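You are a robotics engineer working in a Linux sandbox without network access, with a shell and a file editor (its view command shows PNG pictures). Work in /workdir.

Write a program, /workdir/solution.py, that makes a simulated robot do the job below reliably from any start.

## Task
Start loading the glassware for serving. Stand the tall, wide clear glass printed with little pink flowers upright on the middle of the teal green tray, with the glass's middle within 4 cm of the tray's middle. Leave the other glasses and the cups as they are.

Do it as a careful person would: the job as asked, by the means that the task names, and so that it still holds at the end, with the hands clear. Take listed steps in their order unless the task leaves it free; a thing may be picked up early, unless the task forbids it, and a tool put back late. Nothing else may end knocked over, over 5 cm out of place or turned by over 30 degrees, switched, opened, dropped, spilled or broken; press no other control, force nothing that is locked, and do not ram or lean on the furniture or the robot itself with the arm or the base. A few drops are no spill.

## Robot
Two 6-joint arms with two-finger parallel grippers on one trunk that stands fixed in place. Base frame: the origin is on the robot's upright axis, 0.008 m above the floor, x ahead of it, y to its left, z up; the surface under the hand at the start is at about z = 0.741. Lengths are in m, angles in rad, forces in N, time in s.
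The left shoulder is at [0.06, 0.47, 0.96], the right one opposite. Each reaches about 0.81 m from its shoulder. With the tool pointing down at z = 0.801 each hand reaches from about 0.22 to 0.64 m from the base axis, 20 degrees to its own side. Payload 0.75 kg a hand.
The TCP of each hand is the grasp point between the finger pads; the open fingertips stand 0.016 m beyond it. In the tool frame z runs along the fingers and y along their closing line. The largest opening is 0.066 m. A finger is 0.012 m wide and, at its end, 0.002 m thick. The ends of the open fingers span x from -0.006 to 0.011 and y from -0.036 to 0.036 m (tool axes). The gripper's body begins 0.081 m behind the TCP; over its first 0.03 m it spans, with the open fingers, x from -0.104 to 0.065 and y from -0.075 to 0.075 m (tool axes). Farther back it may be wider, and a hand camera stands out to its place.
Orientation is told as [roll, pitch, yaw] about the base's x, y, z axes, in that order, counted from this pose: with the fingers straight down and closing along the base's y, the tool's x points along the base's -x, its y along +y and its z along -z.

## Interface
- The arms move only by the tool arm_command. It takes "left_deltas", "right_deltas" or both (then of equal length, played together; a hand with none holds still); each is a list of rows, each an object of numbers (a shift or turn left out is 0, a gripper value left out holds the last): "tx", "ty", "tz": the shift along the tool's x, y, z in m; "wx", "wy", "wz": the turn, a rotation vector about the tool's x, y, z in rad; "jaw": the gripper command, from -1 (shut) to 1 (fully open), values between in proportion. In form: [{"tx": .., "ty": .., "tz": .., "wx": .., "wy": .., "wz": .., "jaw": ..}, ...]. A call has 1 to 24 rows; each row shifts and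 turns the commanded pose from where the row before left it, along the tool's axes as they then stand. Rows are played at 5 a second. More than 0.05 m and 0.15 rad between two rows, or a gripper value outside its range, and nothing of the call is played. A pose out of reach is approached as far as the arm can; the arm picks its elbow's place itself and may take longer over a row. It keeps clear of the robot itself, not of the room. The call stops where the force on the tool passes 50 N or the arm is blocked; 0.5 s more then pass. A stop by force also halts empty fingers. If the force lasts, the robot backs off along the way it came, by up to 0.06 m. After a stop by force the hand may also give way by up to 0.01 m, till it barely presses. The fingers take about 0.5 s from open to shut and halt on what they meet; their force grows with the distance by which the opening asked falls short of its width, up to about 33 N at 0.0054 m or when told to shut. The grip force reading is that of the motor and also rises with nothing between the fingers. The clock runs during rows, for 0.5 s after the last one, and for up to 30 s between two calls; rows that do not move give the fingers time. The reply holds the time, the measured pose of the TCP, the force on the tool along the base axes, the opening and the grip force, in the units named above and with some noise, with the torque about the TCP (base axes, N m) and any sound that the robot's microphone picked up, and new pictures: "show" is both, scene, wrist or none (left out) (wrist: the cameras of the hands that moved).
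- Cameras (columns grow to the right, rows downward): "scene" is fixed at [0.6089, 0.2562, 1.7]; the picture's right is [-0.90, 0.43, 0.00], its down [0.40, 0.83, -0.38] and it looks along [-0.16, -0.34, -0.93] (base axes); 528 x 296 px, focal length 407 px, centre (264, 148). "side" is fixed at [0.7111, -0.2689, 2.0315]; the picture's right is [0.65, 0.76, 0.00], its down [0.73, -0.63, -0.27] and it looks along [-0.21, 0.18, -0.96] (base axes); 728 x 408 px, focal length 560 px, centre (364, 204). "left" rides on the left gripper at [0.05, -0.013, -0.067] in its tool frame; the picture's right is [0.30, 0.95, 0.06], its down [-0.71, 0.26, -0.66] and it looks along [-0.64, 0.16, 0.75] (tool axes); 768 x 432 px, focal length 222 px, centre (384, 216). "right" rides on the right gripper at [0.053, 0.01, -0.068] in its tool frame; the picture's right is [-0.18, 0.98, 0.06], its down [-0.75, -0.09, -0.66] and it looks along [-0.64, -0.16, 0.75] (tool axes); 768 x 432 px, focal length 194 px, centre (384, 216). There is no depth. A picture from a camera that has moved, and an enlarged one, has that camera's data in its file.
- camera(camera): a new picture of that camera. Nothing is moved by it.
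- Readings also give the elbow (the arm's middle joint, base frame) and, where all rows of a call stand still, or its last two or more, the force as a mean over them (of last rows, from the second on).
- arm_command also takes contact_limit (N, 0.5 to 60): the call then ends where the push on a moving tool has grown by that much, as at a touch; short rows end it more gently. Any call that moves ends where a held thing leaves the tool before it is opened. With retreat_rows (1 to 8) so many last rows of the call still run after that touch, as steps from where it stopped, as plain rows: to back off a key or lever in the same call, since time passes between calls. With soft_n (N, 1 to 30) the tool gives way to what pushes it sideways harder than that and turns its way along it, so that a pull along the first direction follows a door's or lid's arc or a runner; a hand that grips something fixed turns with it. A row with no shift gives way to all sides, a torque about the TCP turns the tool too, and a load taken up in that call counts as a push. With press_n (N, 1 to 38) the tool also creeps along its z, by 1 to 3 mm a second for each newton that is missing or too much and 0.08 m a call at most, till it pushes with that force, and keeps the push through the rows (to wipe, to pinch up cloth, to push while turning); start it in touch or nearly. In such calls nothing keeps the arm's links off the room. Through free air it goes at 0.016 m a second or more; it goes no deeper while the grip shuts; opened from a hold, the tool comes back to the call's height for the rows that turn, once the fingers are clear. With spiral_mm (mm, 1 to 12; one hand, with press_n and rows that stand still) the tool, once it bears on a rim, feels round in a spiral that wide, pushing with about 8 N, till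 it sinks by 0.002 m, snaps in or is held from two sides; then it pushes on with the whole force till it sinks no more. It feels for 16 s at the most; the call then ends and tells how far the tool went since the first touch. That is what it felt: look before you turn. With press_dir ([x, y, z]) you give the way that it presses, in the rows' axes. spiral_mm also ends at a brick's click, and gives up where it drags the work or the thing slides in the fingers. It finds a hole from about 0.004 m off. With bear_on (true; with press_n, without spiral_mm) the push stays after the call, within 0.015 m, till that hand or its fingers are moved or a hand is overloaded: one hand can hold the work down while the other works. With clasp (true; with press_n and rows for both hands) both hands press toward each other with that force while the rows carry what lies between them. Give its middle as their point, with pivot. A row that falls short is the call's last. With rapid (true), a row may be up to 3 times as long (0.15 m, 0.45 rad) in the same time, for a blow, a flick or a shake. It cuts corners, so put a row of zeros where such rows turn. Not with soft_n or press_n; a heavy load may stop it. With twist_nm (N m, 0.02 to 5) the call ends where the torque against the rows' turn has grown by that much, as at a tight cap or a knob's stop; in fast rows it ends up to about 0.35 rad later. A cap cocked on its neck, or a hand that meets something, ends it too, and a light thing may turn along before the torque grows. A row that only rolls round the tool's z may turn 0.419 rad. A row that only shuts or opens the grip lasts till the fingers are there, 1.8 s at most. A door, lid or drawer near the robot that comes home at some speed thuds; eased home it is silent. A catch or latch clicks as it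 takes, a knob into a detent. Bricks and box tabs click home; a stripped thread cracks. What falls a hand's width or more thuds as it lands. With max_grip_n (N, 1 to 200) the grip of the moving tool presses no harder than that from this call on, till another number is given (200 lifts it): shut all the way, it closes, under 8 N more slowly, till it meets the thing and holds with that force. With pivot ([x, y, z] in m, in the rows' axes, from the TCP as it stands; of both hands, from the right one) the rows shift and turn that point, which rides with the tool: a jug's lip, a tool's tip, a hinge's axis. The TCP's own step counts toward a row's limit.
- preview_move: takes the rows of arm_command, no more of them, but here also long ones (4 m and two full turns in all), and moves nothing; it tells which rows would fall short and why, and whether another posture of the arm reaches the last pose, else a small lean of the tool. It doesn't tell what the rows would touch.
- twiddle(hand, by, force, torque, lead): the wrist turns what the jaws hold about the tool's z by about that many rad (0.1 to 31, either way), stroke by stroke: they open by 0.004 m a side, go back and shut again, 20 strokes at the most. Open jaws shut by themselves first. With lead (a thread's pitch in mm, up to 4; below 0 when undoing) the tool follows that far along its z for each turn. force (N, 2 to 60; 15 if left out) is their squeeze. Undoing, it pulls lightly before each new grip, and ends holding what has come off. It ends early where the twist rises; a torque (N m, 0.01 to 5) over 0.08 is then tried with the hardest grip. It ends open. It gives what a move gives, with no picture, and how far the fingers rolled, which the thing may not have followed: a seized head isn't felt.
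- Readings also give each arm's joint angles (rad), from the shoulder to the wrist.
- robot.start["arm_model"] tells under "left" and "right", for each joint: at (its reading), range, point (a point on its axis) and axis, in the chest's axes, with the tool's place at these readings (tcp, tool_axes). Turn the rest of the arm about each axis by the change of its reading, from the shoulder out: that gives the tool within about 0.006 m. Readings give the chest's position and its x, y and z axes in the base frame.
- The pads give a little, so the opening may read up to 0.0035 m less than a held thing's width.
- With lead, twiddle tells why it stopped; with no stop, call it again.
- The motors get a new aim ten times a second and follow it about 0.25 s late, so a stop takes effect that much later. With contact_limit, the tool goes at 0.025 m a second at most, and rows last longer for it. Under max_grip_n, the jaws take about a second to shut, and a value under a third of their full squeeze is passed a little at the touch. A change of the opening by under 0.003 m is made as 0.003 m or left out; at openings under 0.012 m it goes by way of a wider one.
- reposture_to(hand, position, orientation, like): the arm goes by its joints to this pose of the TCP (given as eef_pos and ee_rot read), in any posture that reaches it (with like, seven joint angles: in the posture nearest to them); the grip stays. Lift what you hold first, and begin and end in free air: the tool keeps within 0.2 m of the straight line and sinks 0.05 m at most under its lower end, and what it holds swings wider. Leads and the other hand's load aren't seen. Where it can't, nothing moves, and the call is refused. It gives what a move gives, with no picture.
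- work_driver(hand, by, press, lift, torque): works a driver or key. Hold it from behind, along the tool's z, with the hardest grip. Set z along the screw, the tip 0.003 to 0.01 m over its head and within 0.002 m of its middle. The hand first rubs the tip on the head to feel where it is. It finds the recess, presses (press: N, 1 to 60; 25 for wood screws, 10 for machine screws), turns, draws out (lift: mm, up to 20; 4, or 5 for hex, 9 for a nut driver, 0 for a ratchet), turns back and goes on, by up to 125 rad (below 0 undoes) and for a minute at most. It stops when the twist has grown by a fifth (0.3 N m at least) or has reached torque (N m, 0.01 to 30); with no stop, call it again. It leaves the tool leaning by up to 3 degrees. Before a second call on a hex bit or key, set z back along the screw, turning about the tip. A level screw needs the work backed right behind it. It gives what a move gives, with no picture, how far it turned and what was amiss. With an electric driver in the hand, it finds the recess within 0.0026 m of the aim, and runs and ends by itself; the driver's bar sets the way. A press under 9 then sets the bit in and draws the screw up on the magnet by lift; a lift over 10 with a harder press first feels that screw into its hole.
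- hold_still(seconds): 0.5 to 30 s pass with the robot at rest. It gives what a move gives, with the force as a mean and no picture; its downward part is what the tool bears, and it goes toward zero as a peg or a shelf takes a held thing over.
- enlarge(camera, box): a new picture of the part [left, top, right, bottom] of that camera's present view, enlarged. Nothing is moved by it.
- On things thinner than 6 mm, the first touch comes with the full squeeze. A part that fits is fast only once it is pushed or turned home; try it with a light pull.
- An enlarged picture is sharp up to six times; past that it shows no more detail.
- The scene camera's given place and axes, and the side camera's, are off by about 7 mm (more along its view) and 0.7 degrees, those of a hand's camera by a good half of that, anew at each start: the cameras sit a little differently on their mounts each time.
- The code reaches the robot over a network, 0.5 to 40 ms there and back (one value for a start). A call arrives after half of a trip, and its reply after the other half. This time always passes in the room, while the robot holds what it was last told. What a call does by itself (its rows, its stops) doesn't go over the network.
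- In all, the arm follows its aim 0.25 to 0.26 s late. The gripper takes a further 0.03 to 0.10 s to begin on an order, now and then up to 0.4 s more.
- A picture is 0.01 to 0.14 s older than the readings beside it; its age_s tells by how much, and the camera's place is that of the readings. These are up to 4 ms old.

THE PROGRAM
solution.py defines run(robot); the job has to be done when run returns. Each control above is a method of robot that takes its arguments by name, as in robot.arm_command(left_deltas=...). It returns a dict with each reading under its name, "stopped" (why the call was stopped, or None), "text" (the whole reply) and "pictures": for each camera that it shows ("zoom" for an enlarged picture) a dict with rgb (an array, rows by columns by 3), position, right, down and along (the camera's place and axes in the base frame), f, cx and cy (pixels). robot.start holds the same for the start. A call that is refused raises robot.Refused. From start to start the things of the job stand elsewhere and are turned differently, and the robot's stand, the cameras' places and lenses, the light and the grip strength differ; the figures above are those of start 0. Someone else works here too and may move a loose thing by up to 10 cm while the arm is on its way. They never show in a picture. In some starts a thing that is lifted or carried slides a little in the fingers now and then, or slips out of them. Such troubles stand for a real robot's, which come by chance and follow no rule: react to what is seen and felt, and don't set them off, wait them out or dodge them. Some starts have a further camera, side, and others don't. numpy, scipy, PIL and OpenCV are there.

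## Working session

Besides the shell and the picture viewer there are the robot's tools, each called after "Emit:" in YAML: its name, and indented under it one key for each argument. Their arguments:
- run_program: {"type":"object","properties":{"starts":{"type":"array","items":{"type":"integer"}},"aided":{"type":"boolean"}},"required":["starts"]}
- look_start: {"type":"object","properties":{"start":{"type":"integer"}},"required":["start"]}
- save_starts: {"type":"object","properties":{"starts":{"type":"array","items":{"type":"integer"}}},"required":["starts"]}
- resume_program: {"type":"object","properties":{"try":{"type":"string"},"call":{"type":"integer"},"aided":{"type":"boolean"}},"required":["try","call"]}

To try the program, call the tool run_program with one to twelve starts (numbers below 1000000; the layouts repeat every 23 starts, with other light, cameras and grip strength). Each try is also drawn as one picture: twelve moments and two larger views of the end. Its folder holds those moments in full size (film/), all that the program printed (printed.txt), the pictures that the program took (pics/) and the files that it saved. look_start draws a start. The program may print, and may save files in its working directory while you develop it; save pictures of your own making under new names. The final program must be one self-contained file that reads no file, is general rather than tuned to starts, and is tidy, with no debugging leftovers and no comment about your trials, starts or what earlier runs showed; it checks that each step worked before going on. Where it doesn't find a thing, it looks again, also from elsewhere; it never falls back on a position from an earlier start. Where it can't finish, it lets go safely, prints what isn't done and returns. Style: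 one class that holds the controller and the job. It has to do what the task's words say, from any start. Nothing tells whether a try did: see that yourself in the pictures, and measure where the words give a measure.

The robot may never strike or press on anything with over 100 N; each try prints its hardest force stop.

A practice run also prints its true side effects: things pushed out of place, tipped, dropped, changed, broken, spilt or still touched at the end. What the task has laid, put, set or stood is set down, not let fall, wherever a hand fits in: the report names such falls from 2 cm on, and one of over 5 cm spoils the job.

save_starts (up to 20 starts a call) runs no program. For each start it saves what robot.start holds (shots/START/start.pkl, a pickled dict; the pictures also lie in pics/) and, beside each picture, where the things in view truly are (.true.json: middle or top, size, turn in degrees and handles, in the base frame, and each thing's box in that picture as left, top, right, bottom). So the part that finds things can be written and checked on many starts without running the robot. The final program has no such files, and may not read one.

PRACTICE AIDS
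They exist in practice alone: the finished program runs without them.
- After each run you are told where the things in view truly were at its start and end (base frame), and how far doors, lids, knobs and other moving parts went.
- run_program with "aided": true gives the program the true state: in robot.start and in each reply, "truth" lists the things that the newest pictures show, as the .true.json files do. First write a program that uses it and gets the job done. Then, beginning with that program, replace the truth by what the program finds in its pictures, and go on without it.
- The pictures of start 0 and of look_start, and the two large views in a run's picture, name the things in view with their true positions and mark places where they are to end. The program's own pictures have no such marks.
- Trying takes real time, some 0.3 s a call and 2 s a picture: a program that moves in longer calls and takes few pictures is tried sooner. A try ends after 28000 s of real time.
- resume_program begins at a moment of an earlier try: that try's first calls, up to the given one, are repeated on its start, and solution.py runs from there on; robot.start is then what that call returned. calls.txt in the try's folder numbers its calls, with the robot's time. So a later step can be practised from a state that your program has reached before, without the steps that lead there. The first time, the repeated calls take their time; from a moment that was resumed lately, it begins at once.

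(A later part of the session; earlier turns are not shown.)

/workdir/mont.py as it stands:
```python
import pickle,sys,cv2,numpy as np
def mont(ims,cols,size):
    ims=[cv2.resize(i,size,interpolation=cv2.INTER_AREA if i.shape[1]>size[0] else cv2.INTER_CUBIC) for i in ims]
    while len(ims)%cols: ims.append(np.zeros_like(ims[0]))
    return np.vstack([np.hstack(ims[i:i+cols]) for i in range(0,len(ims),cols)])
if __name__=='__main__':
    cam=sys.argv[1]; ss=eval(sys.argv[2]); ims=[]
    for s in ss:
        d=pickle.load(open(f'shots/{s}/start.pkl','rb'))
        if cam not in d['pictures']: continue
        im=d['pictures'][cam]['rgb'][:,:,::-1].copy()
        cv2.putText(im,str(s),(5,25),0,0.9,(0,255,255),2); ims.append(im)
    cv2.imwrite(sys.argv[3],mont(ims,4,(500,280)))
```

```bash
cd /workdir && sed -n 1,380p dev/control.py
```

```text
def rescaled(view, ring, factor):
    """The ring that gives the same image from `factor` times as far."""
    return Record(**{**vars(ring), "radius": ring.radius * factor,
                     "centre": view["position"] + factor * (ring.centre - view["position"])})


def standing(view, ring, floor):
    """The ring moved along its line of sight till its glass stands at this height."""
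    above = view["position"][2]
    return rescaled(view, ring, (above - floor) / (above - ring.centre[2] + GLASS_HEIGHT * ring.radius))


# ---------------------------------------------------------------- the hand

HANDS = ("left", "right")
ATTEMPTS = 8
TOOL_DOWN = np.diag([-1.0, 1.0, -1.0])
TIP = np.array([0.0035, 0.0, 0.016])       # midway between the fingertips, in the tool's axes
CREEP = 0.004                              # the length of the slowest rows
JAW_WIDE = 0.2                             # the jaw command for going over the wall
FIXED_SLACK, HAND_SLACK = 0.002, 0.06      # how far a level ring may seem tilted to each kind of camera


def tool_axes(heading, lean=0.0, roll=0.0):
    """The tool with its fingers leaning from straight down toward the heading, rolled to its left."""
    return Rotation.from_euler("yxz", [-lean, roll, heading]).as_matrix() @ TOOL_DOWN


def pinch_pose(centre, radius, side, heading, lean, depth):
    """The tool's pose with its fingers `depth` down the wall of a glass, which is to its left (1) or right (-1)."""
    axes = tool_axes(heading, lean, side * TAPER)
    below = depth / 2 * np.cos(lean)
    wall = centre - below * UP - side * (radius - TAPER * below - 0.001) * compass(heading + np.pi / 2)
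    return wall - axes @ (TIP - [0, 0, depth / 2]), axes


def finger_edges(opening):
    """The outline of the fingers' ends as their camera sees it: short strokes in the tool's axes."""
    far, near = TIP + [-0.005, opening / 2, 0], TIP + [0.005, opening / 2, 0]
    edges = (np.linspace(far + [-0.0055, 0, -0.035], far, 13), np.linspace(far, near, 5),
             np.linspace(near + [0, 0.002, 0], near + [0.007, 0.008, -0.025], 13))
    return np.vstack([np.stack([edge[:-1], edge[1:]], 1) * [1, side, 1] for edge in edges for side in (-1, 1)])


def true_eye(view, opening):
    """Where a hand's camera must sit to show the fingers as this view does; all in the tool's axes."""
    grey = np.log(view["rgb"].astype(np.float32).mean(2) + 10)
    slopes = [ndimage.gaussian_filter(grey, 1.2, order=order) for order in ((0, 1), (1, 0))]
    offset = np.zeros(3)
    for span, count in ((0.011, 23), (0.0015, 11)):
        offsets = offset + np.array(list(product(np.linspace(-span, span, count), repeat=3)))
        ends = project(view, finger_edges(opening) - offsets[:, None, None])
        along = unit(ends[:, :, 1] - ends[:, :, 0])
        gx, gy = (ndimage.map_coordinates(slope, ends.mean(2).T[::-1], order=1).T for slope in slopes)
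        contrast = np.tanh(8 * np.abs(gx * along[..., 1] - gy * along[..., 0])).mean(1)
        offset = offsets[np.argmax(contrast - 300 * norm(offsets) ** 2)]
    return view["position"] + offset


def hang(axes, rim):
    """From the TCP to the middle of the held glass's foot, but level with its lowest edge."""
    foot = np.split(glass_outline(rim), 2)[1] @ axes.T
    return np.array([*foot[:, :2].mean(0), foot[:, 2].min()])


def hand_spheres(eye):
    """The gripper as spheres (x, y, z, radius) in the tool's axes."""
    spheres = [(*(eye + [0.005, 0, -0.007]), 0.013), (-0.08, 0, -0.11, 0.035)]
    spheres += [(0, y, -0.1, 0.032) for y in (-0.05, 0, 0.05)]
    for side in (-1, 1):
        spheres += [(0.003, side * 0.021, 0.011, 0.006), (0.003, side * 0.022, -0.01, 0.011),
                    (0.003, side * 0.025, -0.03, 0.016), (0.02, side * 0.03, -0.052, 0.014),
                    (-0.014, side * 0.03, -0.052, 0.014)]
    return np.array(spheres)


def clearance(spheres, cylinders):
    """The least gap between spheres and upright cylinders (x, y, top, radius)."""
    aside = norm(spheres[:, None, :2] - cylinders[:, :2]) - cylinders[:, 3]
    above = spheres[:, None, 2] - cylinders[:, 2]
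    gaps = np.hypot(np.maximum(aside, 0), np.maximum(above, 0)) + np.minimum(np.maximum(aside, above), 0)
    return np.min(gaps - spheres[:, 3:], initial=1.0)


def eased(count):
    """Shares of a move, for about `count` rows at full speed, that begin and end gently."""
    t = np.linspace(0, 1, max(1, int(np.ceil(1.5 * count))) + 1)[1:]
    return t * t * (3 - 2 * t)


class GlassServer:
    """Stands the flowered glass on the middle of the teal tray. A step that fails raises RuntimeError."""

    def __init__(self, robot):
        self.robot = robot
        self.readings = robot.start
        self.model = robot.start["arm_model"]
        self.chest = np.array(robot.start["chest position"])
        self.fixed = {name: view for name, view in robot.start["pictures"].items() if name not in HANDS}
        self.shoulder = {hand: self.chest + self.model[hand]["point"][1] for hand in HANDS}
        points = np.array(self.model["left"]["point"])
        self.upper_arm, self.forearm = norm(points[3] - points[1]), norm(points[5] - points[3])
        self.hand_length = norm(self.model["left"]["tcp"] - points[5])
        self.eye = {hand: self.find_eye(hand, robot.start["pictures"][hand]) for hand in HANDS}
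        self.lead = {hand: np.zeros(7) for hand in HANDS}
        self.plans_tried = []
        self.left_at = None
        self.choosy = True

    # ------------------------------------------------------------ the arms

    def pose(self, hand):
        axes = Rotation.from_euler("xyz", self.readings[hand + "_ee_rot"]).as_matrix() @ TOOL_DOWN
        return np.array(self.readings[hand + "_eef_pos"]), axes

    def in_tool(self, hand, point):
        place, axes = self.pose(hand)
        return (point - place) @ axes

    def forward(self, hand, joints):
        """The tool's place and axes at these joint angles, and their Jacobian."""
        model = self.model[hand]
        rotation, shift, axes, points = np.eye(3), self.chest, [], []
        for axis, point, angle in zip(np.array(model["axis"]), np.array(model["point"]), joints - model["at"]):
            axes.append(rotation @ axis)
            points.append(rotation @ point + shift)
            rotation = rotation @ turn(axis * angle)
            shift = points[-1] - rotation @ point
        place = rotation @ model["tcp"] + shift
        tool = Rotation.from_matrix(rotation @ np.array(model["tool_axes"]).T).as_matrix()
        return place, tool, np.hstack([np.cross(axes, place - np.array(points)), axes]).T

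    def inverse(self, hand, pose, joints):
        """The joint angles near the given ones that reach a pose."""
        joints = np.array(joints, float)
        least, most = np.array(self.model[hand]["range"]).T
        least[3] = 0.3
        for _ in range(20):
            place, axes, jacobian = self.forward(hand, joints)
            miss = np.r_[pose[0] - place, turn_of(pose[1] @ axes.T)]
            if norm(miss) < 1e-5:
                break
            step = np.linalg.solve(jacobian.T @ jacobian + 1e-5 * np.eye(7), jacobian.T @ miss)
            joints = np.clip(joints + step / max(1, norm(step) / 0.2), least, most)
        return joints

    def joints(self, hand):
        return self.inverse(hand, self.pose(hand), self.readings[hand + "_joint angles"])

    def bearing(self, hand, point):
        x, y, _ = point - self.shoulder[hand]
        return np.arctan2(y, x)

    def wrist(self, pose):
        return pose[0] - self.hand_length * pose[1][:, 2]

    def elbow(self, hand, wrist):
        reach = norm(wrist - self.shoulder[hand])
        cosine = (self.upper_arm ** 2 + reach ** 2 - self.forearm ** 2) / (2 * self.upper_arm * reach)
        rise = np.arcsin((wrist - self.shoulder[hand])[2] / reach) + np.arccos(np.clip(cosine, -1, 1))
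        return self.shoulder[hand] + self.upper_arm * (np.cos(rise) * compass(self.bearing(hand, wrist))
                                                       + np.sin(rise) * UP)

    def spare_reach(self, hand, pose):
        """How much farther out than this pose the arm could go; below zero where it falls short."""
        x, y, height = self.wrist(pose) - self.shoulder[hand]
        lowest = self.upper_arm * np.array([np.cos(0.21), np.sin(0.21)])
        if height > 0.042:
            limit = np.sqrt(max((self.upper_arm + self.forearm - 0.006) ** 2 - height ** 2, 0))
        else:
            limit = lowest[0] + np.sqrt(max(self.forearm ** 2 - (height - lowest[1]) ** 2, 0))
        return min(limit - np.hypot(x, y), np.hypot(x, y) - 0.17)

    def dead_band(self, hand, place):
        """How far each joint's aim has to lead it before friction lets it move."""
        return np.array([0.002, 0.008 + 0.022 * norm((place - self.shoulder[hand])[:2]), 0, 0.007, 0.003, 0.005, 0.003])

    def rows(self, hand, poses, stride):
        """The rows that take the hand through these poses, the joints' angles then and their aims' lead."""
        joints, lead = self.joints(hand), self.lead[hand]
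        place, axes, _ = self.forward(hand, joints + lead)
        rows = []
        for pose in poses:
            before, joints = joints, self.inverse(hand, pose, joints)
            band = self.dead_band(hand, pose[0])
            lead = np.clip(np.clip(lead, -band, band) + 8 * (joints - before), -band, band)
            aim, aim_axes, _ = self.forward(hand, joints + lead)
            shift, twist = aim - place, turn_of(axes.T @ aim_axes)
            parts = int(max(norm(shift) / stride, norm(twist) / 0.145)) + 1
            for _ in range(parts):
                values = np.r_[shift @ axes, twist] / parts
                rows.append(dict(zip(("tx", "ty", "tz", "wx", "wy", "wz"), values.tolist())))
                axes = axes @ turn(twist / parts)
            place = aim
        return rows, joints, lead

    def follow(self, hand, poses, jaw=None, pressing=False, stride=0.048):
        """Moves the hand through these poses, in rows no longer than `stride`; only when pressing may it stay behind."""
        before = self.joints(hand)
        rows, joints, lead = self.rows(hand, poses, stride)
        if jaw is not None:
            rows[0]["jaw"] = jaw
        for first in range(0, len(rows), 24):
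            self.readings = self.robot.arm_command(**{hand + "_deltas": rows[first:first + 24]})
            stopped = self.readings["stopped"]
            if stopped:
                self.lead[hand] = np.zeros(7)
                if "force" not in stopped or self.joints(hand)[3] > 0.9 or stride <= CREEP:
                    raise RuntimeError(f"the {hand} arm was {stopped}")
                # With the elbow nearly straight, the joints' friction alone can read as a great force.
                reached = np.argmin([norm(pose[0] - self.pose(hand)[0]) for pose in poses])
                return self.follow(hand, poses[reached:], jaw, pressing, CREEP)
        after, band = self.joints(hand), self.dead_band(hand, poses[-1][0])
        self.lead[hand] = joints + lead - after
        if not pressing:
            # A joint that has followed its aim rests at the edge of its dead band.
            followed = (np.sign(lead) * (after - before) > 0.004) & (np.abs(lead) > 0.9 * band)
            self.lead[hand] = np.where(followed, lead, np.clip(self.lead[hand], -band, band))
            if norm(self.pose(hand)[0] - poses[-1][0]) > 0.04:
                raise RuntimeError(f"the {hand} hand didn't get where it was sent")

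    def line(self, hand, place, axes=None, step=0.015, **options):
        """Moves the hand straight to a pose."""
        start, start_axes = self.pose(hand)
        twist = np.zeros(3) if axes is None else turn_of(axes @ start_axes.T)
        self.follow(hand, [(start + t * (place - start), turn(t * twist) @ start_axes)
                           for t in eased(max(norm(place - start), norm(twist) / 5) / step)], **options)

    def swing(self, hand, place, axes, **options):
        """Moves the hand to a pose in an arc about its shoulder."""
        ends = []
        for pose in (self.pose(hand), (place, axes)):
            wrist = self.wrist(pose)
            bearing = self.bearing(hand, wrist)
            ends += [np.array([bearing, norm((wrist - self.shoulder[hand])[:2]), wrist[2]]),
                     turn(-bearing * UP) @ pose[1]]
        change, twist = ends[2] - ends[0], turn_of(ends[3] @ ends[1].T)
        poses = []
        for t in eased(max((0.6 * abs(change[0]) + norm(change[1:]) + 0.2 * norm(twist)) / 0.055,
                           (abs(change[0]) + norm(twist)) / 0.16)):
            bearing, out, height = ends[0] + t * change
            now = turn(bearing * UP) @ turn(t * twist) @ ends[1]
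            wrist = self.shoulder[hand] * [1, 1, 0] + out * compass(bearing) + height * UP
            poses.append((wrist + self.hand_length * now[:, 2], now))
        self.follow(hand, poses, **options)

    def set_jaw(self, hand, *jaws):
        self.readings = self.robot.arm_command(**{hand + "_deltas": [{"jaw": jaw} for jaw in jaws]})

    def park(self, hand):
        """Draws the arm up and back to where it hides least from the fixed cameras."""
        across, down = (grid.ravel() for grid in np.meshgrid(np.linspace(-0.8, 0.8, 13), np.linspace(-0.9, 0.9, 9)))
        weights = np.exp(-3 * across ** 2 - down ** 2)

        def parked(bearing):
            return self.shoulder[hand] + 0.2 * compass(bearing) + 0.12 * UP, tool_axes(bearing)

        def cost(bearing):
            place, axes = parked(bearing)
            wrist = self.wrist((place, axes))
            elbow = self.elbow(hand, wrist)
            arm = np.vstack([np.linspace(self.shoulder[hand], elbow, 5), np.linspace(elbow, wrist, 5),
                             np.linspace(wrist, place, 4), place + axes @ [-0.07, 0, -0.1]])
            total = 0.05 * abs(bearing - self.bearing(hand, self.pose(hand)[0]))
            for view in self.fixed.values():
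                sight = unit(rays(view, (np.stack([across, down], 1) + 1) * [view["cx"], view["cy"]]))
                offsets = arm - view["position"]
                gaps = (offsets ** 2).sum(1) - np.maximum(sight @ offsets.T, 0) ** 2
                total += 3 * np.average(gaps.min(1) < 0.07 ** 2, weights=weights)
                total += 10 * max(0, 0.2 - norm(offsets).min())
            return total

        outward = np.sign(self.shoulder[hand][1])
        pose = parked(min(outward * np.radians(np.arange(-60, 91, 15)), key=cost))
        if norm(pose[0] - self.pose(hand)[0]) > 0.03:
            self.swing(hand, *pose)

    # ------------------------------------------------------------ looking

    def find_eye(self, hand, view):
        view = turned(view, self.pose(hand)[1].T, self.in_tool(hand, view["position"]))
        return true_eye(view, self.readings[hand + "_opening"])

    def look(self, camera):
        view = self.robot.camera(camera=camera)["pictures"][camera]
        view = {**view, "name": camera, "cast": colour_cast(view["rgb"]), "slack": FIXED_SLACK}
        if camera in HANDS:
            place, axes = self.pose(camera)
            view.update(position=place + axes @ self.eye[camera], slack=HAND_SLACK)
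        return view

    def close_up(self, view, points):
        """An enlarged picture of the part of a view that holds these points."""
        size = np.array(view["rgb"].shape[1::-1])
        pixels = np.clip(project(view, points), 0, size)
        half = size / 2 * np.clip(1.3 * (np.ptp(pixels, axis=0) / size).max(), 1 / 6, 0.9)
        middle = np.clip((pixels.min(0) + pixels.max(0)) / 2, half, size - half)
        left, top, right, bottom = box = np.r_[middle - half, middle + half].round().astype(int).tolist()
        zoom = self.robot.enlarge(camera=view["name"], box=box)["pictures"]["zoom"]
        part = view["rgb"][top:bottom, left:right]
        change = chroma(cv2.resize(zoom["rgb"], part.shape[1::-1], interpolation=cv2.INTER_AREA)) - chroma(part)
        bright = part[..., 1] >= np.median(part[..., 1])
        return {**view, **{key: zoom[key] for key in ("rgb", "f", "cx", "cy")},
                "cast": view["cast"] + np.median(change[bright], 0)}

    def find_glass(self, view, spot, span, radius, spread, tries):
        """Looks closely at the wide rims near a spot; gives the flowered one, or None, and all the rims."""
        radii = ((0.75 - spread) * radius, (1.05 + spread) * radius)
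        rings = find_rings(view, spot, span, radii)
        rings.sort(key=lambda ring: 0.4 * abs(ring.radius / radius - 1) / spread - 0.6 * ring.cover)
        for ring in [ring for ring in rings if ring.radius > (1 - spread) * radius][:tries]:
            zoom = self.close_up(view, glass_outline(ring))
            glass = flowered(zoom, find_rings(zoom, ring.centre, 0.11, radii, 25))
            if glass and abs(glass.radius / radius - 1) < spread:
                return glass, rings
        return None, rings

    def sight(self, view, tray):
        """What one view shows of the glasses round the tray, in that camera's own measure."""
        radius, table = GLASS_RADIUS * tray.length, tray.centre[2] - TRAY_LIP * tray.length
        spot = np.array([*tray.centre[:2], table + GLASS_HEIGHT * radius])
        glass, rings = self.find_glass(view, spot, 0.55, radius, 0.2 if view["name"] in HANDS else 0.13, 4)
        if glass and view["name"] in HANDS:
            # The hand is some degrees off its readings; a standing rim tells where level is.
            view, eye = turned(view, tilt_to(glass.normal).T), view["position"]
            glass = Record(**{**vars(glass), "normal": UP, "centre": eye + (glass.centre - eye) @ tilt_to(glass.normal)})
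            rings = find_rings({**view, "slack": 0.02}, spot, 0.55, (0.55 * radius, 1.25 * radius))
        return Record(view=view, tray=tray, table=table, rings=rings, glass=glass and standing(view, glass, table))

    def lookouts(self, spots):
        """Views by the hands' cameras of these spots, one after the other."""
        for spot in spots:
            hand, other = sorted(HANDS, key=lambda name: norm(spot - self.shoulder[name]))
            self.park(other)
            bearing = self.bearing(hand, spot)
            out = np.clip(norm((spot - self.shoulder[hand])[:2]) + 0.02, 0.25, 0.46)
            place = self.shoulder[hand] * [1, 1, 0] + out * compass(bearing) + min(spot[2] + 0.3, 1.05) * UP
            away = norm((spot - self.shoulder[hand])[:2]) - out + 0.05
            lean = np.clip(np.arctan2(away, place[2] + 0.02 - spot[2]) - 0.2, -0.15, 0.8)
            self.swing(hand, place + 0.17 * np.sin(lean) * compass(bearing), tool_axes(bearing, 0.75 * lean), jaw=1)
            yield self.look(hand)

    def find_trays(self):
        """The fixed cameras' views, each with the tray as it shows it, or None."""
        return [(view, find_tray(view)) for view in map(self.look, self.fixed)]

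    def seek_tray(self):
        """Looks for the tray with the hands' cameras, round where the fixed ones look."""
        middle = np.mean([on_plane(view, [view["cx"], 1.2 * view["cy"]], 0.74 * UP) for view in self.fixed.values()], 0)
        for view in self.lookouts([middle, *(middle + 0.2 * compass([0, 2.1, 4.2]))]):
            tray = find_tray(view)
            if tray and tray.cover > 0.65:
                return tray
        raise RuntimeError("the teal tray isn't to be seen")

    def seek_glass(self, tray, guesses):
        """Looks for the flowered glass with the hands' cameras, first at the guesses, then round the tray."""
        table = tray.centre - TRAY_LIP * tray.length * UP
        toward = np.arctan2(-table[1], -table[0])
        spots = [np.array([*guess.centre[:2], table[2]]) for guess in guesses]
        for view in self.lookouts([*spots, *(table + 0.3 * compass(toward + np.array([0.5, -0.3, 1.2, -1.1]))), table]):
            sight = self.sight(view, tray)
            if sight.glass:
                return sight
        raise RuntimeError("no upright flowered glass is to be seen")

    @staticmethod
    def pick_out(sights, centre, radius):
        """In the views that don't show the flowers, takes the rim of this size at this place for the glass's."""
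        for sight in sights:
            rims = [standing(sight.view, ring, sight.table) for ring in sight.rings if ring.cover > 0.55]
            rims = [rim for rim in rims if norm(rim.centre - centre) < 0.05 and abs(rim.radius / radius - 1) < 0.1]
            sight.glass = sight.glass or max(rims, key=lambda rim: rim.cover, default=None)
        return [sight for sight in sights if sight.glass and norm(sight.glass.centre - centre) < 0.055]

    def survey(self):
        """With the arms drawn back, finds the glass, its neighbours and the way from it to the tray's middle."""
        for hand in HANDS:
```

```bash
cd /workdir && sed -n 380,700p dev/control.py; cat dev/rec.py
```

```text
        for hand in HANDS:
            self.park(hand)
        seen = self.find_trays()
        tray = max((own for _, own in seen if own), key=lambda own: own.cover, default=None) or self.seek_tray()
        views = [self.sight(view, own or tray) for view, own in seen]
        known = max((sight.glass for sight in views if sight.glass), key=lambda rim: rim.flowers, default=self.left_at)
        sights = known and self.pick_out(views, known.centre, known.radius)
        if not sights:
            close = self.seek_glass(tray, [ring for sight in views for ring in sight.rings[:1]][:1])
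            sights = self.pick_out(views, close.glass.centre, close.glass.radius) or [close]
        sights.sort(key=lambda sight: unit(sight.glass.centre - sight.view["position"])[2])
        weights = [sight.tray.cover ** 4 * unit(sight.glass.centre - sight.view["position"])[2] ** 2
                   for sight in sights]
        return Record(sights=sights, tray=tray,
                      centre=np.average([sight.glass.centre for sight in sights], 0, weights),
                      radius=np.average([sight.glass.radius for sight in sights], 0, weights),
                      way=np.average([sight.tray.centre - sight.glass.centre for sight in sights], 0, weights)
                      * [1, 1, 0])

    def glass_moved(self, scene):
        """Whether a fixed camera now plainly shows the glass beside the place where it was."""
        for sight in scene.sights:
            if sight.view["name"] in self.fixed:
                was = sight.glass
                rings = find_rings(self.look(sight.view["name"]), was.centre, 0.05, (0.9 * was.radius, 1.1 * was.radius), 8)
                if rings and rings[0].cover > 0.55:
                    return norm(rings[0].centre - was.centre) > 0.01
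        return False

    def tray_shift(self, scene):
        """How far the fixed cameras now show the tray from where it was."""
        shifts = []
        for sight in scene.sights:
            tray = sight.view["name"] in self.fixed and find_tray(self.look(sight.view["name"]))
            if tray and tray.cover > 0.55 and abs(tray.length / sight.tray.length - 1) < 0.05:
                now = on_plane(sight.view, project(sight.view, tray.centre), sight.tray.centre)
                shifts.append(now - sight.tray.centre)
        return min(shifts, key=norm, default=np.zeros(3))

    @staticmethod
    def neighbours(scene):
        """The other glasses as cylinders (x, y, top, radius), counted from the middle of the wanted one's rim.

        Where two views agree on a rim, that tells its height; else it is taken to be both tall and short.
        """
        tops = np.linspace(0.45, -1.2, 12) * scene.radius

        def readings(sight, ring):
            above = sight.view["position"][2]
            rings = [rescaled(sight.view, ring, (above - sight.glass.centre[2] - top) / (above - ring.centre[2]))
                     for top in tops]
            return np.array([[*(ring.centre - sight.glass.centre), ring.radius] for ring in rings])

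        elsewhere = [readings(sight, ring) for sight in scene.sights[1:] for ring in sight.rings if ring.cover > 0.5]
        cylinders = []
        for ring in scene.sights[0].rings:
            mine = readings(scene.sights[0], ring)
            misfit = np.min([norm((mine - other) * [1, 1, 1, 3]) for other in elsewhere] + [np.ones(len(tops))], 0)
            if misfit.min() < 0.012:
                cylinders += list(mine[misfit < misfit.min() + 0.002])
            elif ring.cover > 0.6:
                cylinders += list(mine[[1, 5, 10]])
        cylinders = np.reshape(cylinders, (-1, 4))
        return cylinders[norm(cylinders[:, :2]) > cylinders[:, 3] + scene.radius - 0.004]

    # ------------------------------------------------------------ planning

    def plan_pinch(self, scene):
        """Picks the hand, the side of the wall, the lean, the depth and the headings at both ends of the carry."""
        others = self.neighbours(scene) + [*scene.centre, 0]
        goal = scene.centre + scene.way
        twists = np.radians(np.arange(-90, 91, 10))
        plans = []
        for hand, side, lean, depth in product(HANDS, (1, -1), np.radians(np.arange(0, 41, 5)), (0.024, 0.03, 0.036)):
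            spheres = hand_spheres(self.eye[hand])

            def pose(centre, heading):
                return pinch_pose(centre, scene.radius, side, heading, lean, depth)

            def spare(centre, heading):
                place, axes = pose(centre, heading)
                return min(self.spare_reach(hand, (place + rise * UP, axes)) for rise in (-0.01, 0.05))

            last = self.bearing(hand, goal) + twists
            spares = np.array([spare(goal, heading) for heading in last])
            for twist in twists:
                heading = self.bearing(hand, scene.centre) + twist
                room = spare(scene.centre, heading)
                if room < 0.005:
                    continue
                place, axes = pose(scene.centre, heading)
                gap = clearance(np.c_[place + spheres[:, :3] @ axes.T, spheres[:, 3]], others)
                ends = 0.2 * np.abs(last - heading) + 8 * np.maximum(0, 0.01 - spares) + 60 * np.maximum(0, -0.02 - spares)
                cost = (ends.min() + 100 * max(0, 0.012 - gap) + 15 * max(0, 0.03 - gap) + 12 * max(0, 0.03 - room)
                        + 3 * lean ** 2 + 0.15 * abs(twist) - 30 * depth
                        + 0.03 * self.plans_tried.count((hand, side, lean)) ** 3)
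                plans.append(Record(cost=cost, hand=hand, side=side, lean=lean, depth=depth, heading=heading,
                                    veer=last[ends.argmin()] - heading, gap=gap, room=room, spare=spares[ends.argmin()]))
        if not plans:
            raise RuntimeError("the flowered glass is out of reach")
        plan = min(plans, key=lambda plan: plan.cost)
        self.plans_tried.append((plan.hand, plan.side, plan.lean))
        return plan

    def plan_route(self, scene, way):
        """A smooth level route for the glass, as shifts from its place, and the height to carry it at."""
        others = self.neighbours(scene)
        wanted = np.minimum(norm(others[:, :2]) - others[:, 3] - scene.radius, 0.02)
        t = np.linspace(0, 1, 60)[:, None]
        routes = []
        for bend in [way / 2] + [far * compass(angle) for far in (0.08, 0.16, 0.25)
                                 for angle in np.radians(np.arange(0, 360, 15))]:
            route = 2 * t * (1 - t) * bend + t * t * way
            gaps = (norm(route[:, None, :2] - others[:, :2]) - others[:, 3] - scene.radius).min(0)
            cost = 20 * np.max(wanted - gaps, initial=0) + norm(np.diff(route, axis=0)).sum()
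            routes.append((cost, route, others[gaps < np.minimum(wanted - 0.003, 0.008)]))
        _, route, in_the_way = min(routes, key=lambda entry: entry[0])
        over = np.max(in_the_way[:, 2] + GLASS_HEIGHT * scene.radius, initial=0)
        return route, max(over, TRAY_LIP * scene.tray.length) + 0.024

    # ------------------------------------------------------------ taking the glass

    def rim_in_hand(self, hand, expected, spread):
        """The rim as the hand's camera now shows it, near where it is expected; both in the tool's axes."""
        return track_ring(turned(self.look(hand), self.pose(hand)[1].T, self.eye[hand]), expected, spread)

    def approach(self, scene, plan):
        """Brings the hand over the glass, and gives its rim as the hand's camera finds it, in the tool's axes."""
        self.park(*set(HANDS) - {plan.hand})
        place, axes = pinch_pose(scene.centre, scene.radius, plan.side, plan.heading, plan.lean, plan.depth)
        self.swing(plan.hand, place + axes @ [-0.01, 0, -0.1 - plan.depth], axes, jaw=JAW_WIDE)
        view = self.look(plan.hand)
        glass, rings = self.find_glass(view, scene.centre, 0.08, scene.radius, 0.3, 2)
        # From straight above the flowers may be too faint to count; then the rim's size and place have to tell.
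        glass = glass or next((ring for ring in rings if ring.cover > 0.6 and norm(ring.centre - scene.centre) < 0.04
                               and abs(ring.radius / scene.radius - 1) < 0.15), None)
        if not glass:
            raise RuntimeError("the hand's camera doesn't find the flowered glass where it stood")
        # Each view tells the rim's distance in radii, so the radius is what makes them meet.
        seen = [(view["position"], glass)] + [(sight.view["position"], sight.glass) for sight in scene.sights]
        eyes = np.array([eye for eye, _ in seen])
        sightlines = np.array([(ring.centre - eye) @ tilt_to(ring.normal) / ring.radius for eye, ring in seen])
        spread = sightlines - sightlines.mean(0)
        met = -(spread * (eyes - eyes.mean(0))).sum() / max((spread ** 2).sum(), 1e-9)
        radius = np.average([met, scene.radius], weights=[(spread ** 2).sum() / 0.01 ** 2, 1 / 0.001 ** 2])
        if norm(eyes[0] + radius * sightlines[0] - scene.centre) > 0.04 or self.glass_moved(scene):
            raise RuntimeError("the flowered glass has been moved")
        glass = rescaled(view, glass, radius / glass.radius)
        return Record(centre=self.in_tool(plan.hand, glass.centre), normal=glass.normal @ self.pose(plan.hand)[1],
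                      radius=radius)

    def straddle(self, plan, rim):
        """Guides the open fingers over the wall; gives the rim as last seen and how the readings are tilted."""
        hand, ups = plan.hand, []
        for back in (plan.depth + 0.045, plan.depth + 0.012, 0.01, 0.0, 0.0, 0.0, None):
            place, axes = self.pose(hand)
            ups.append(axes @ rim.normal)
            error = tilt_to(np.mean(ups[:3], 0))
            centre = place + error.T @ axes @ rim.centre
            aim, aim_axes = pinch_pose(centre, rim.radius, plan.side, plan.heading, plan.lean, plan.depth)
            if norm((aim - place) @ aim_axes * [1, 1.4, 0.8]) < (0.009 if back is None else 0.004):
                return Record(hand=hand, rim=rim, error=error, trail=[])
            if back is None:
                raise RuntimeError("the fingers don't get to the glass's wall")
            inward = 0.004 * plan.side * (back > plan.depth)
            self.line(hand, aim + aim_axes @ [0, inward, -back], error @ aim_axes, step=0.008 + 0.12 * back)
            place, axes = self.pose(hand)
            axes = error.T @ axes
            rim = expected = Record(centre=(centre - place) @ axes, normal=UP @ axes, radius=rim.radius)
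            # Seen nearly edge-on, the rim tells less than the arm's readings do.
            if (self.eye[hand] - rim.centre) @ rim.normal > 0.03:
                rim = self.rim_in_hand(hand, expected, (0.004, 0.004, 0.004, 0.03, 0.03))
                if rim.cover < 0.22 or norm(rim.centre - expected.centre) > 0.012:
                    raise RuntimeError("the glass's rim isn't where it was")

    def holding(self, hand):
        return 0.0008 < self.readings[hand + "_opening"] < 0.015

    def watch(self, grip):
        """Sees how the glass now hangs in the fingers."""
        if not self.holding(grip.hand):
            raise RuntimeError("the fingers haven't got the glass's wall")
        # With its wall between the pads, the glass can only slide along them and swing about their line.
        rim, aside = grip.rim, np.sign(grip.rim.centre) * [0, 1, 0]
        was = Record(centre=rim.centre * [1, 0, 1] + (rim.radius - 0.0015) * aside, radius=rim.radius,
                     normal=unit(unit(rim.normal * [1, 0, 1]) + TAPER * aside))
        rim = self.rim_in_hand(grip.hand, was, (0.008, 0.001, 0.015, 0.03, 0.2))
        grip.rim = rim if rim.cover > 0.2 else was

    # ------------------------------------------------------------ carrying the glass

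    def foot(self, grip):
        place, axes = self.pose(grip.hand)
        return place + hang(grip.error.T @ axes, grip.rim)

    def hoist(self, grip, height, least_depth=-np.inf):
        """Raises the glass till its foot is at this height, making up for what it slides in the fingers."""
        place, axes = self.pose(grip.hand)
        for _ in range(5):
            self.watch(grip)
            if (TIP - grip.rim.centre)[2] < least_depth:
                raise RuntimeError("the glass has slid toward the fingertips and needs a new grip")
            lack = height - self.foot(grip)[2]
            if lack < 0.006:
                return
            place[2] = self.pose(grip.hand)[0][2] + lack
            self.line(grip.hand, place, axes, step=0.006, stride=0.0065)
        raise RuntimeError("the glass doesn't come up")

    def carrying_pose(self, grip, foot, axes):
        """The pose that holds the glass's foot here; at the end of its reach the hand leans a little, or stays short."""
        outward = self.bearing(grip.hand, foot)
        for lean in np.radians(np.arange(0, 6.1, 0.5)):
            leaning = turn(lean * compass(outward - np.pi / 2)) @ axes
            place, read = foot - hang(leaning, grip.rim), grip.error @ leaning
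            spare = min(self.spare_reach(grip.hand, (place + rise * UP, read)) for rise in (-0.055, 0.015))
            if spare >= 0:
                break
        return place + min(spare, 0) * compass(outward), read

    def convey(self, grip, route, veer=0.0):
        """Carries the glass's foot along a level route, upright, and stops to look every hand's width."""
        lengths = np.r_[0, np.cumsum(norm(np.diff(route, axis=0)))]
        legs = int(lengths[-1] / 0.11) + 1
        for leg in range(legs):
            axes = grip.error.T @ self.pose(grip.hand)[1]
            tilt = turn_of(tilt_to(axes @ grip.rim.normal))
            righting = -unit(tilt) * max(0, norm(tilt) - 0.05)
            shares = np.r_[0, eased(max(lengths[-1] / legs / 0.022, (abs(veer) / legs + norm(righting)) / 0.08))]
            feet = np.stack([np.interp((leg + shares) / legs * lengths[-1], lengths, axis) for axis in route.T], 1)
            feet += (1 - shares[:, None]) * (self.foot(grip) - feet[0])
            grip.trail.append(self.foot(grip))
            self.follow(grip.hand, [self.carrying_pose(grip, foot, turn(t * veer / legs * UP) @ turn(t * righting) @ axes)
                                    for t, foot in zip(shares[1:], feet[1:])])
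            self.hoist(grip, route[0, 2])

    def carry(self, scene, plan, grip):
        """Lifts the glass clear of the tray's lip and takes it over the tray's middle, where that is by then."""
        shift = self.tray_shift(scene)
        shift *= norm(shift) > 0.02
        route, lift = self.plan_route(scene, scene.way + shift)
        route += grip.stood + lift * UP
        self.hoist(grip, route[0, 2], least_depth=0.6 * (TIP - grip.rim.centre)[2] if self.choosy else 0.006)
        self.convey(grip, route, plan.veer)
        shift = self.tray_shift(scene) - shift
        self.convey(grip, np.array([route[-1], route[-1] + shift * (norm(shift) > 0.02)]))
        grip.trail.clear()

    def set_down(self, grip):
        """Lowers the glass till the arm no longer follows, then takes the push off it."""
        hand = grip.hand
        aim, axes = self.pose(hand)
        self.line(hand, aim - max(self.foot(grip)[2] - grip.stood[2] - 0.018, 0) * UP, step=0.008)
        aim[2] = self.pose(hand)[0][2]
        heights = []
        for _ in range(20):
            aim = aim - 0.004 * UP
            self.follow(hand, [(aim, axes)], pressing=True)
            heights.append(self.pose(hand)[0][2])
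            if len(heights) > 2 and heights[-1] - aim[2] > 0.011 and heights[-3] - heights[-1] < 0.004:
                break
        else:
            raise RuntimeError("nothing bears the glass")
        self.follow(hand, [(self.pose(hand)[0] + 0.0005 * UP, self.pose(hand)[1])])

    def let_go(self, hand):
        """Opens the fingers gently and draws them up out of the glass."""
        if self.readings[hand + "_opening"] < 0.015:
            self.set_jaw(hand, -0.75, -0.6, -0.45, -0.3, -0.1, JAW_WIDE, JAW_WIDE)
        place, axes = self.pose(hand)
        self.line(hand, place + 0.06 * unit(UP - 2 * axes[:, 2]), step=0.012)
        place, axes = self.pose(hand)
        self.line(hand, place - 0.06 * axes[:, 2], step=0.025)

    # ------------------------------------------------------------ the job

    def move_glass(self, scene):
        """Takes the glass to the tray's middle. If that fails on the way, it is stood back in its place."""
        plan = self.plan_pinch(scene)
        rim = self.approach(scene, plan)
        try:
            grip = self.straddle(plan, rim)
            self.set_jaw(plan.hand, -0.2, -0.5, -0.7, -0.85, -1)
            self.watch(grip)
            grip.stood = self.foot(grip)
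            try:
                self.carry(scene, plan, grip)
            finally:
                if self.holding(plan.hand):
                    if grip.trail:
                        self.convey(grip, np.array([self.foot(grip), *grip.trail[::-1]]))
                    self.set_down(grip)
                    self.left_at = Record(centre=scene.centre + (self.foot(grip) - grip.stood) * [1, 1, 0],
                                          radius=scene.radius)
        finally:
            self.let_go(plan.hand)

    def serve(self):
        for attempt in range(ATTEMPTS + 1):
            self.choosy = attempt < ATTEMPTS - 2
            try:
                scene = self.survey()
                if norm(scene.way) < (0.027 if self.choosy else 0.035):
                    print(f"The flowered glass stands {100 * norm(scene.way):.1f} cm from the teal tray's middle.")
                    return
                if attempt < ATTEMPTS:
                    self.move_glass(scene)
            except (RuntimeError, self.robot.Refused) as trouble:
                print(f"Setback: {trouble}.")
        print("Not done: the flowered glass isn't seen standing on the middle of the teal tray.")


def run(robot):
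    GlassServer(robot).serve()

class Rec:
    """Development recorder."""
    def __init__(s,robot,drop=()):
        import copy
        s.r=robot; s.start=dict(robot.start); s.Refused=robot.Refused; s.log=[]; s.truth=robot.start.get('truth'); s.notes=[]
        s.keep('start',{},robot.start)
        s.start['pictures']={k:v for k,v in robot.start['pictures'].items() if k not in drop}
    def keep(s,name,kw,r):
        import cv2
        r=dict(r); r['pictures']={k:{**v,'rgb':cv2.imencode('.png',v['rgb'])[1]} for k,v in (r.get('pictures') or {}).items()}
        if r.get('truth'): s.truth=r['truth']
        s.log.append((name,kw,r))
    def note(s,*a): s.notes.append('[%d] '%(len(s.log)-1)+' '.join(map(str,a)))
    def __getattr__(s,name):
        def f(**kw):
            r=getattr(s.r,name)(**kw); s.keep(name,kw,r)
            if r.get('stopped'): s.note('STOPPED',r['stopped'])
            for k in r:
                if 'sound' in k or 'heard' in k: s.note('SOUND',k,r[k])
            return r
        return f
    def save(s):
        import pickle
        pickle.dump(s.log,open('log.pkl','wb')); open('notes.txt','w').write('\n'.join(s.notes)+'\n')
```

```bash
cd /workdir && cat trk.py | tail -30; cat trv.py; cat gather2.py; ls runs | tail -8; cat runs/016_41/notes.txt 2>/dev/null | cut -c1-220 | head -70
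```

```text
FREE=(0.004,0.004,0.004,0.03,0.03); HELD=(0.008,0.001,0.015,0.03,0.2)
def evaluate(D,out,verbose=False):
    E=[];ref=None
    for k,(d,r) in enumerate(zip(D,out)):
        if not r or not d['true'] or k in(63,99,138,158,163,168): continue
        if not d['pinched'] and d['old']['centre'][2]>0.02:
            o=d['old']; err=tilt_to(d['R']@o['normal']); ref=d['p']+err.T@d['R']@(o['centre']-GLASS_HEIGHT/2*o['radius']*o['normal'])-d['true']['centre']
        n=err.T@d['R']@r['normal']
        m=d['p']+err.T@d['R']@r['centre']-GLASS_HEIGHT/2*r['radius']*(n if d['pinched'] else UP)-d['true']['centre']-ref
        E.append([k,d['pinched'],1e3*norm(m[:2]),1e3*abs(m[2]),abs(np.degrees(np.arccos(min(1,n[2])))-d['true']['tilt'])])
    E=np.array(E); s=''
    for p in (0,1): e=E[E[:,1]==p]; s+=f" | rms {np.sqrt((e[:,2:]**2).mean(0)).round(1)} max {e[:,2:].max(0).round(0)} at {e[e[:,2:].argmax(0),0].astype(int)}"
    return s
def job(ch):
    P.update(ch); out=[]
    for k,d in enumerate(D):
        e=Record(**(out[-1] if d['pinched'] else d['exp']))
        if d['pinched'] and P['snap']:
            s=np.sign(e.centre[1]); e.centre=e.centre*[1,0,1]+[0,s*(e.radius-0.001),0]; e.normal=unit(unit(e.normal*[1,0,1])+[0,s*TAPER,0])
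        out.append(vars(track_rim(d['view'],e,HELD if d['pinched'] else FREE)))
    if not ch: pickle.dump(out,open('v/rims_new.pkl','wb'))
    c=np.array([r['cover'] for r in out]); bad=[63,99,138]
    H=[(np.sign(r['centre'][1])*r['normal'][1],1e3*(abs(r['centre'][1])-r['radius'])) for r,d in zip(out,D) if d['pinched']]
    print(ch,evaluate(D,out),'\n   moved',c[bad].round(2),'least',np.sort(np.delete(c,bad))[:4].round(2),np.mean(H,0).round(3),np.std(H,0).round(3),flush=True)
if __name__=='__main__':
    import pickle,time
    from multiprocessing import Pool
    D=pickle.load(open('v/rims.pkl','rb'))
    print('old',evaluate(D,[d['old'] for d in D]))
    with Pool(2,maxtasksperchild=1) as pool: pool.map(job,eval(sys.argv[1]),1)
import pickle,sys
from core import *
from mont import mont
D=pickle.load(open('v/rims.pkl','rb')); N=pickle.load(open('v/rims_new.pkl','rb')); ims=[]
def at(run,*I): return [k for k,d in enumerate(D) if d['run']==run and d['i'] in I]
for k in eval(sys.argv[1]):
    d=D[k]; im=(255*(d['view']['rgb'][:,:,::-1]/255.)**0.7).astype(np.uint8).copy()
    for r,c in ((d['old'],(0,0,255)),(k<len(N) and N[k],(0,255,0))):
        if r:
            for p in project(d['view'],glass_outline(Record(**r))): cv2.circle(im,tuple(np.clip(p,-999,999).round().astype(int).tolist()),1,c,-1)
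    cv2.putText(im,str(k),(5,25),0,0.9,(0,255,255),2); ims.append(im)
cv2.imwrite('v/a.png',mont(ims,2,(700,394)))
import sys,os,pickle,numpy as np,replay,core,io,contextlib
from multiprocessing import Pool
def one(run):
    rb=replay.Robot(run); J=core.GlassServer(rb); out={}
    if run=='016_start44': rb.L=rb.L[:45]
    f=J.rim_in_hand
    def g(h,exp,spread):
        r=f(h,exp,spread); p,R=J.pose(h); view=rb.rep(rb.i)['pictures'][h]
        t=[x for x in rb.L[rb.i][2].get('truth') or [] if x['name']=='floral glass']
        out[rb.i]=dict(run=run,i=rb.i,view=core.turned(view,R.T,J.eye[h]),exp=vars(exp),pinched=spread[4]>0.05,old=r and vars(r),p=p,R=R,true=t and t[0],op=J.readings[h+'_opening'])
        return r
    J.rim_in_hand=g
    try:
        with contextlib.redirect_stdout(io.StringIO()): J.serve()
    except replay.Stop as e: print(run,'stop',e,len(rb.L))
    return list(out.values())
if __name__=='__main__':
    with Pool(2) as P: D=sum(P.map(one,[os.path.basename(a) for a in sys.argv[1:]],1),[])
    D=pickle.load(open('v/rims.pkl','rb'))+D
    pickle.dump(D,open('v/rims.pkl','wb')); print(len(D),[(k,d['i']) for k,d in enumerate(D) if d['run']=='016_start44'])
014_start21
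015_start21
016_start1
016_start18
016_start19
016_start21
016_start41
016_start44
```

```bash
cd /workdir && python3 trv.py "[353,354,356,358,360,362]"
```

```text
(no output)
```

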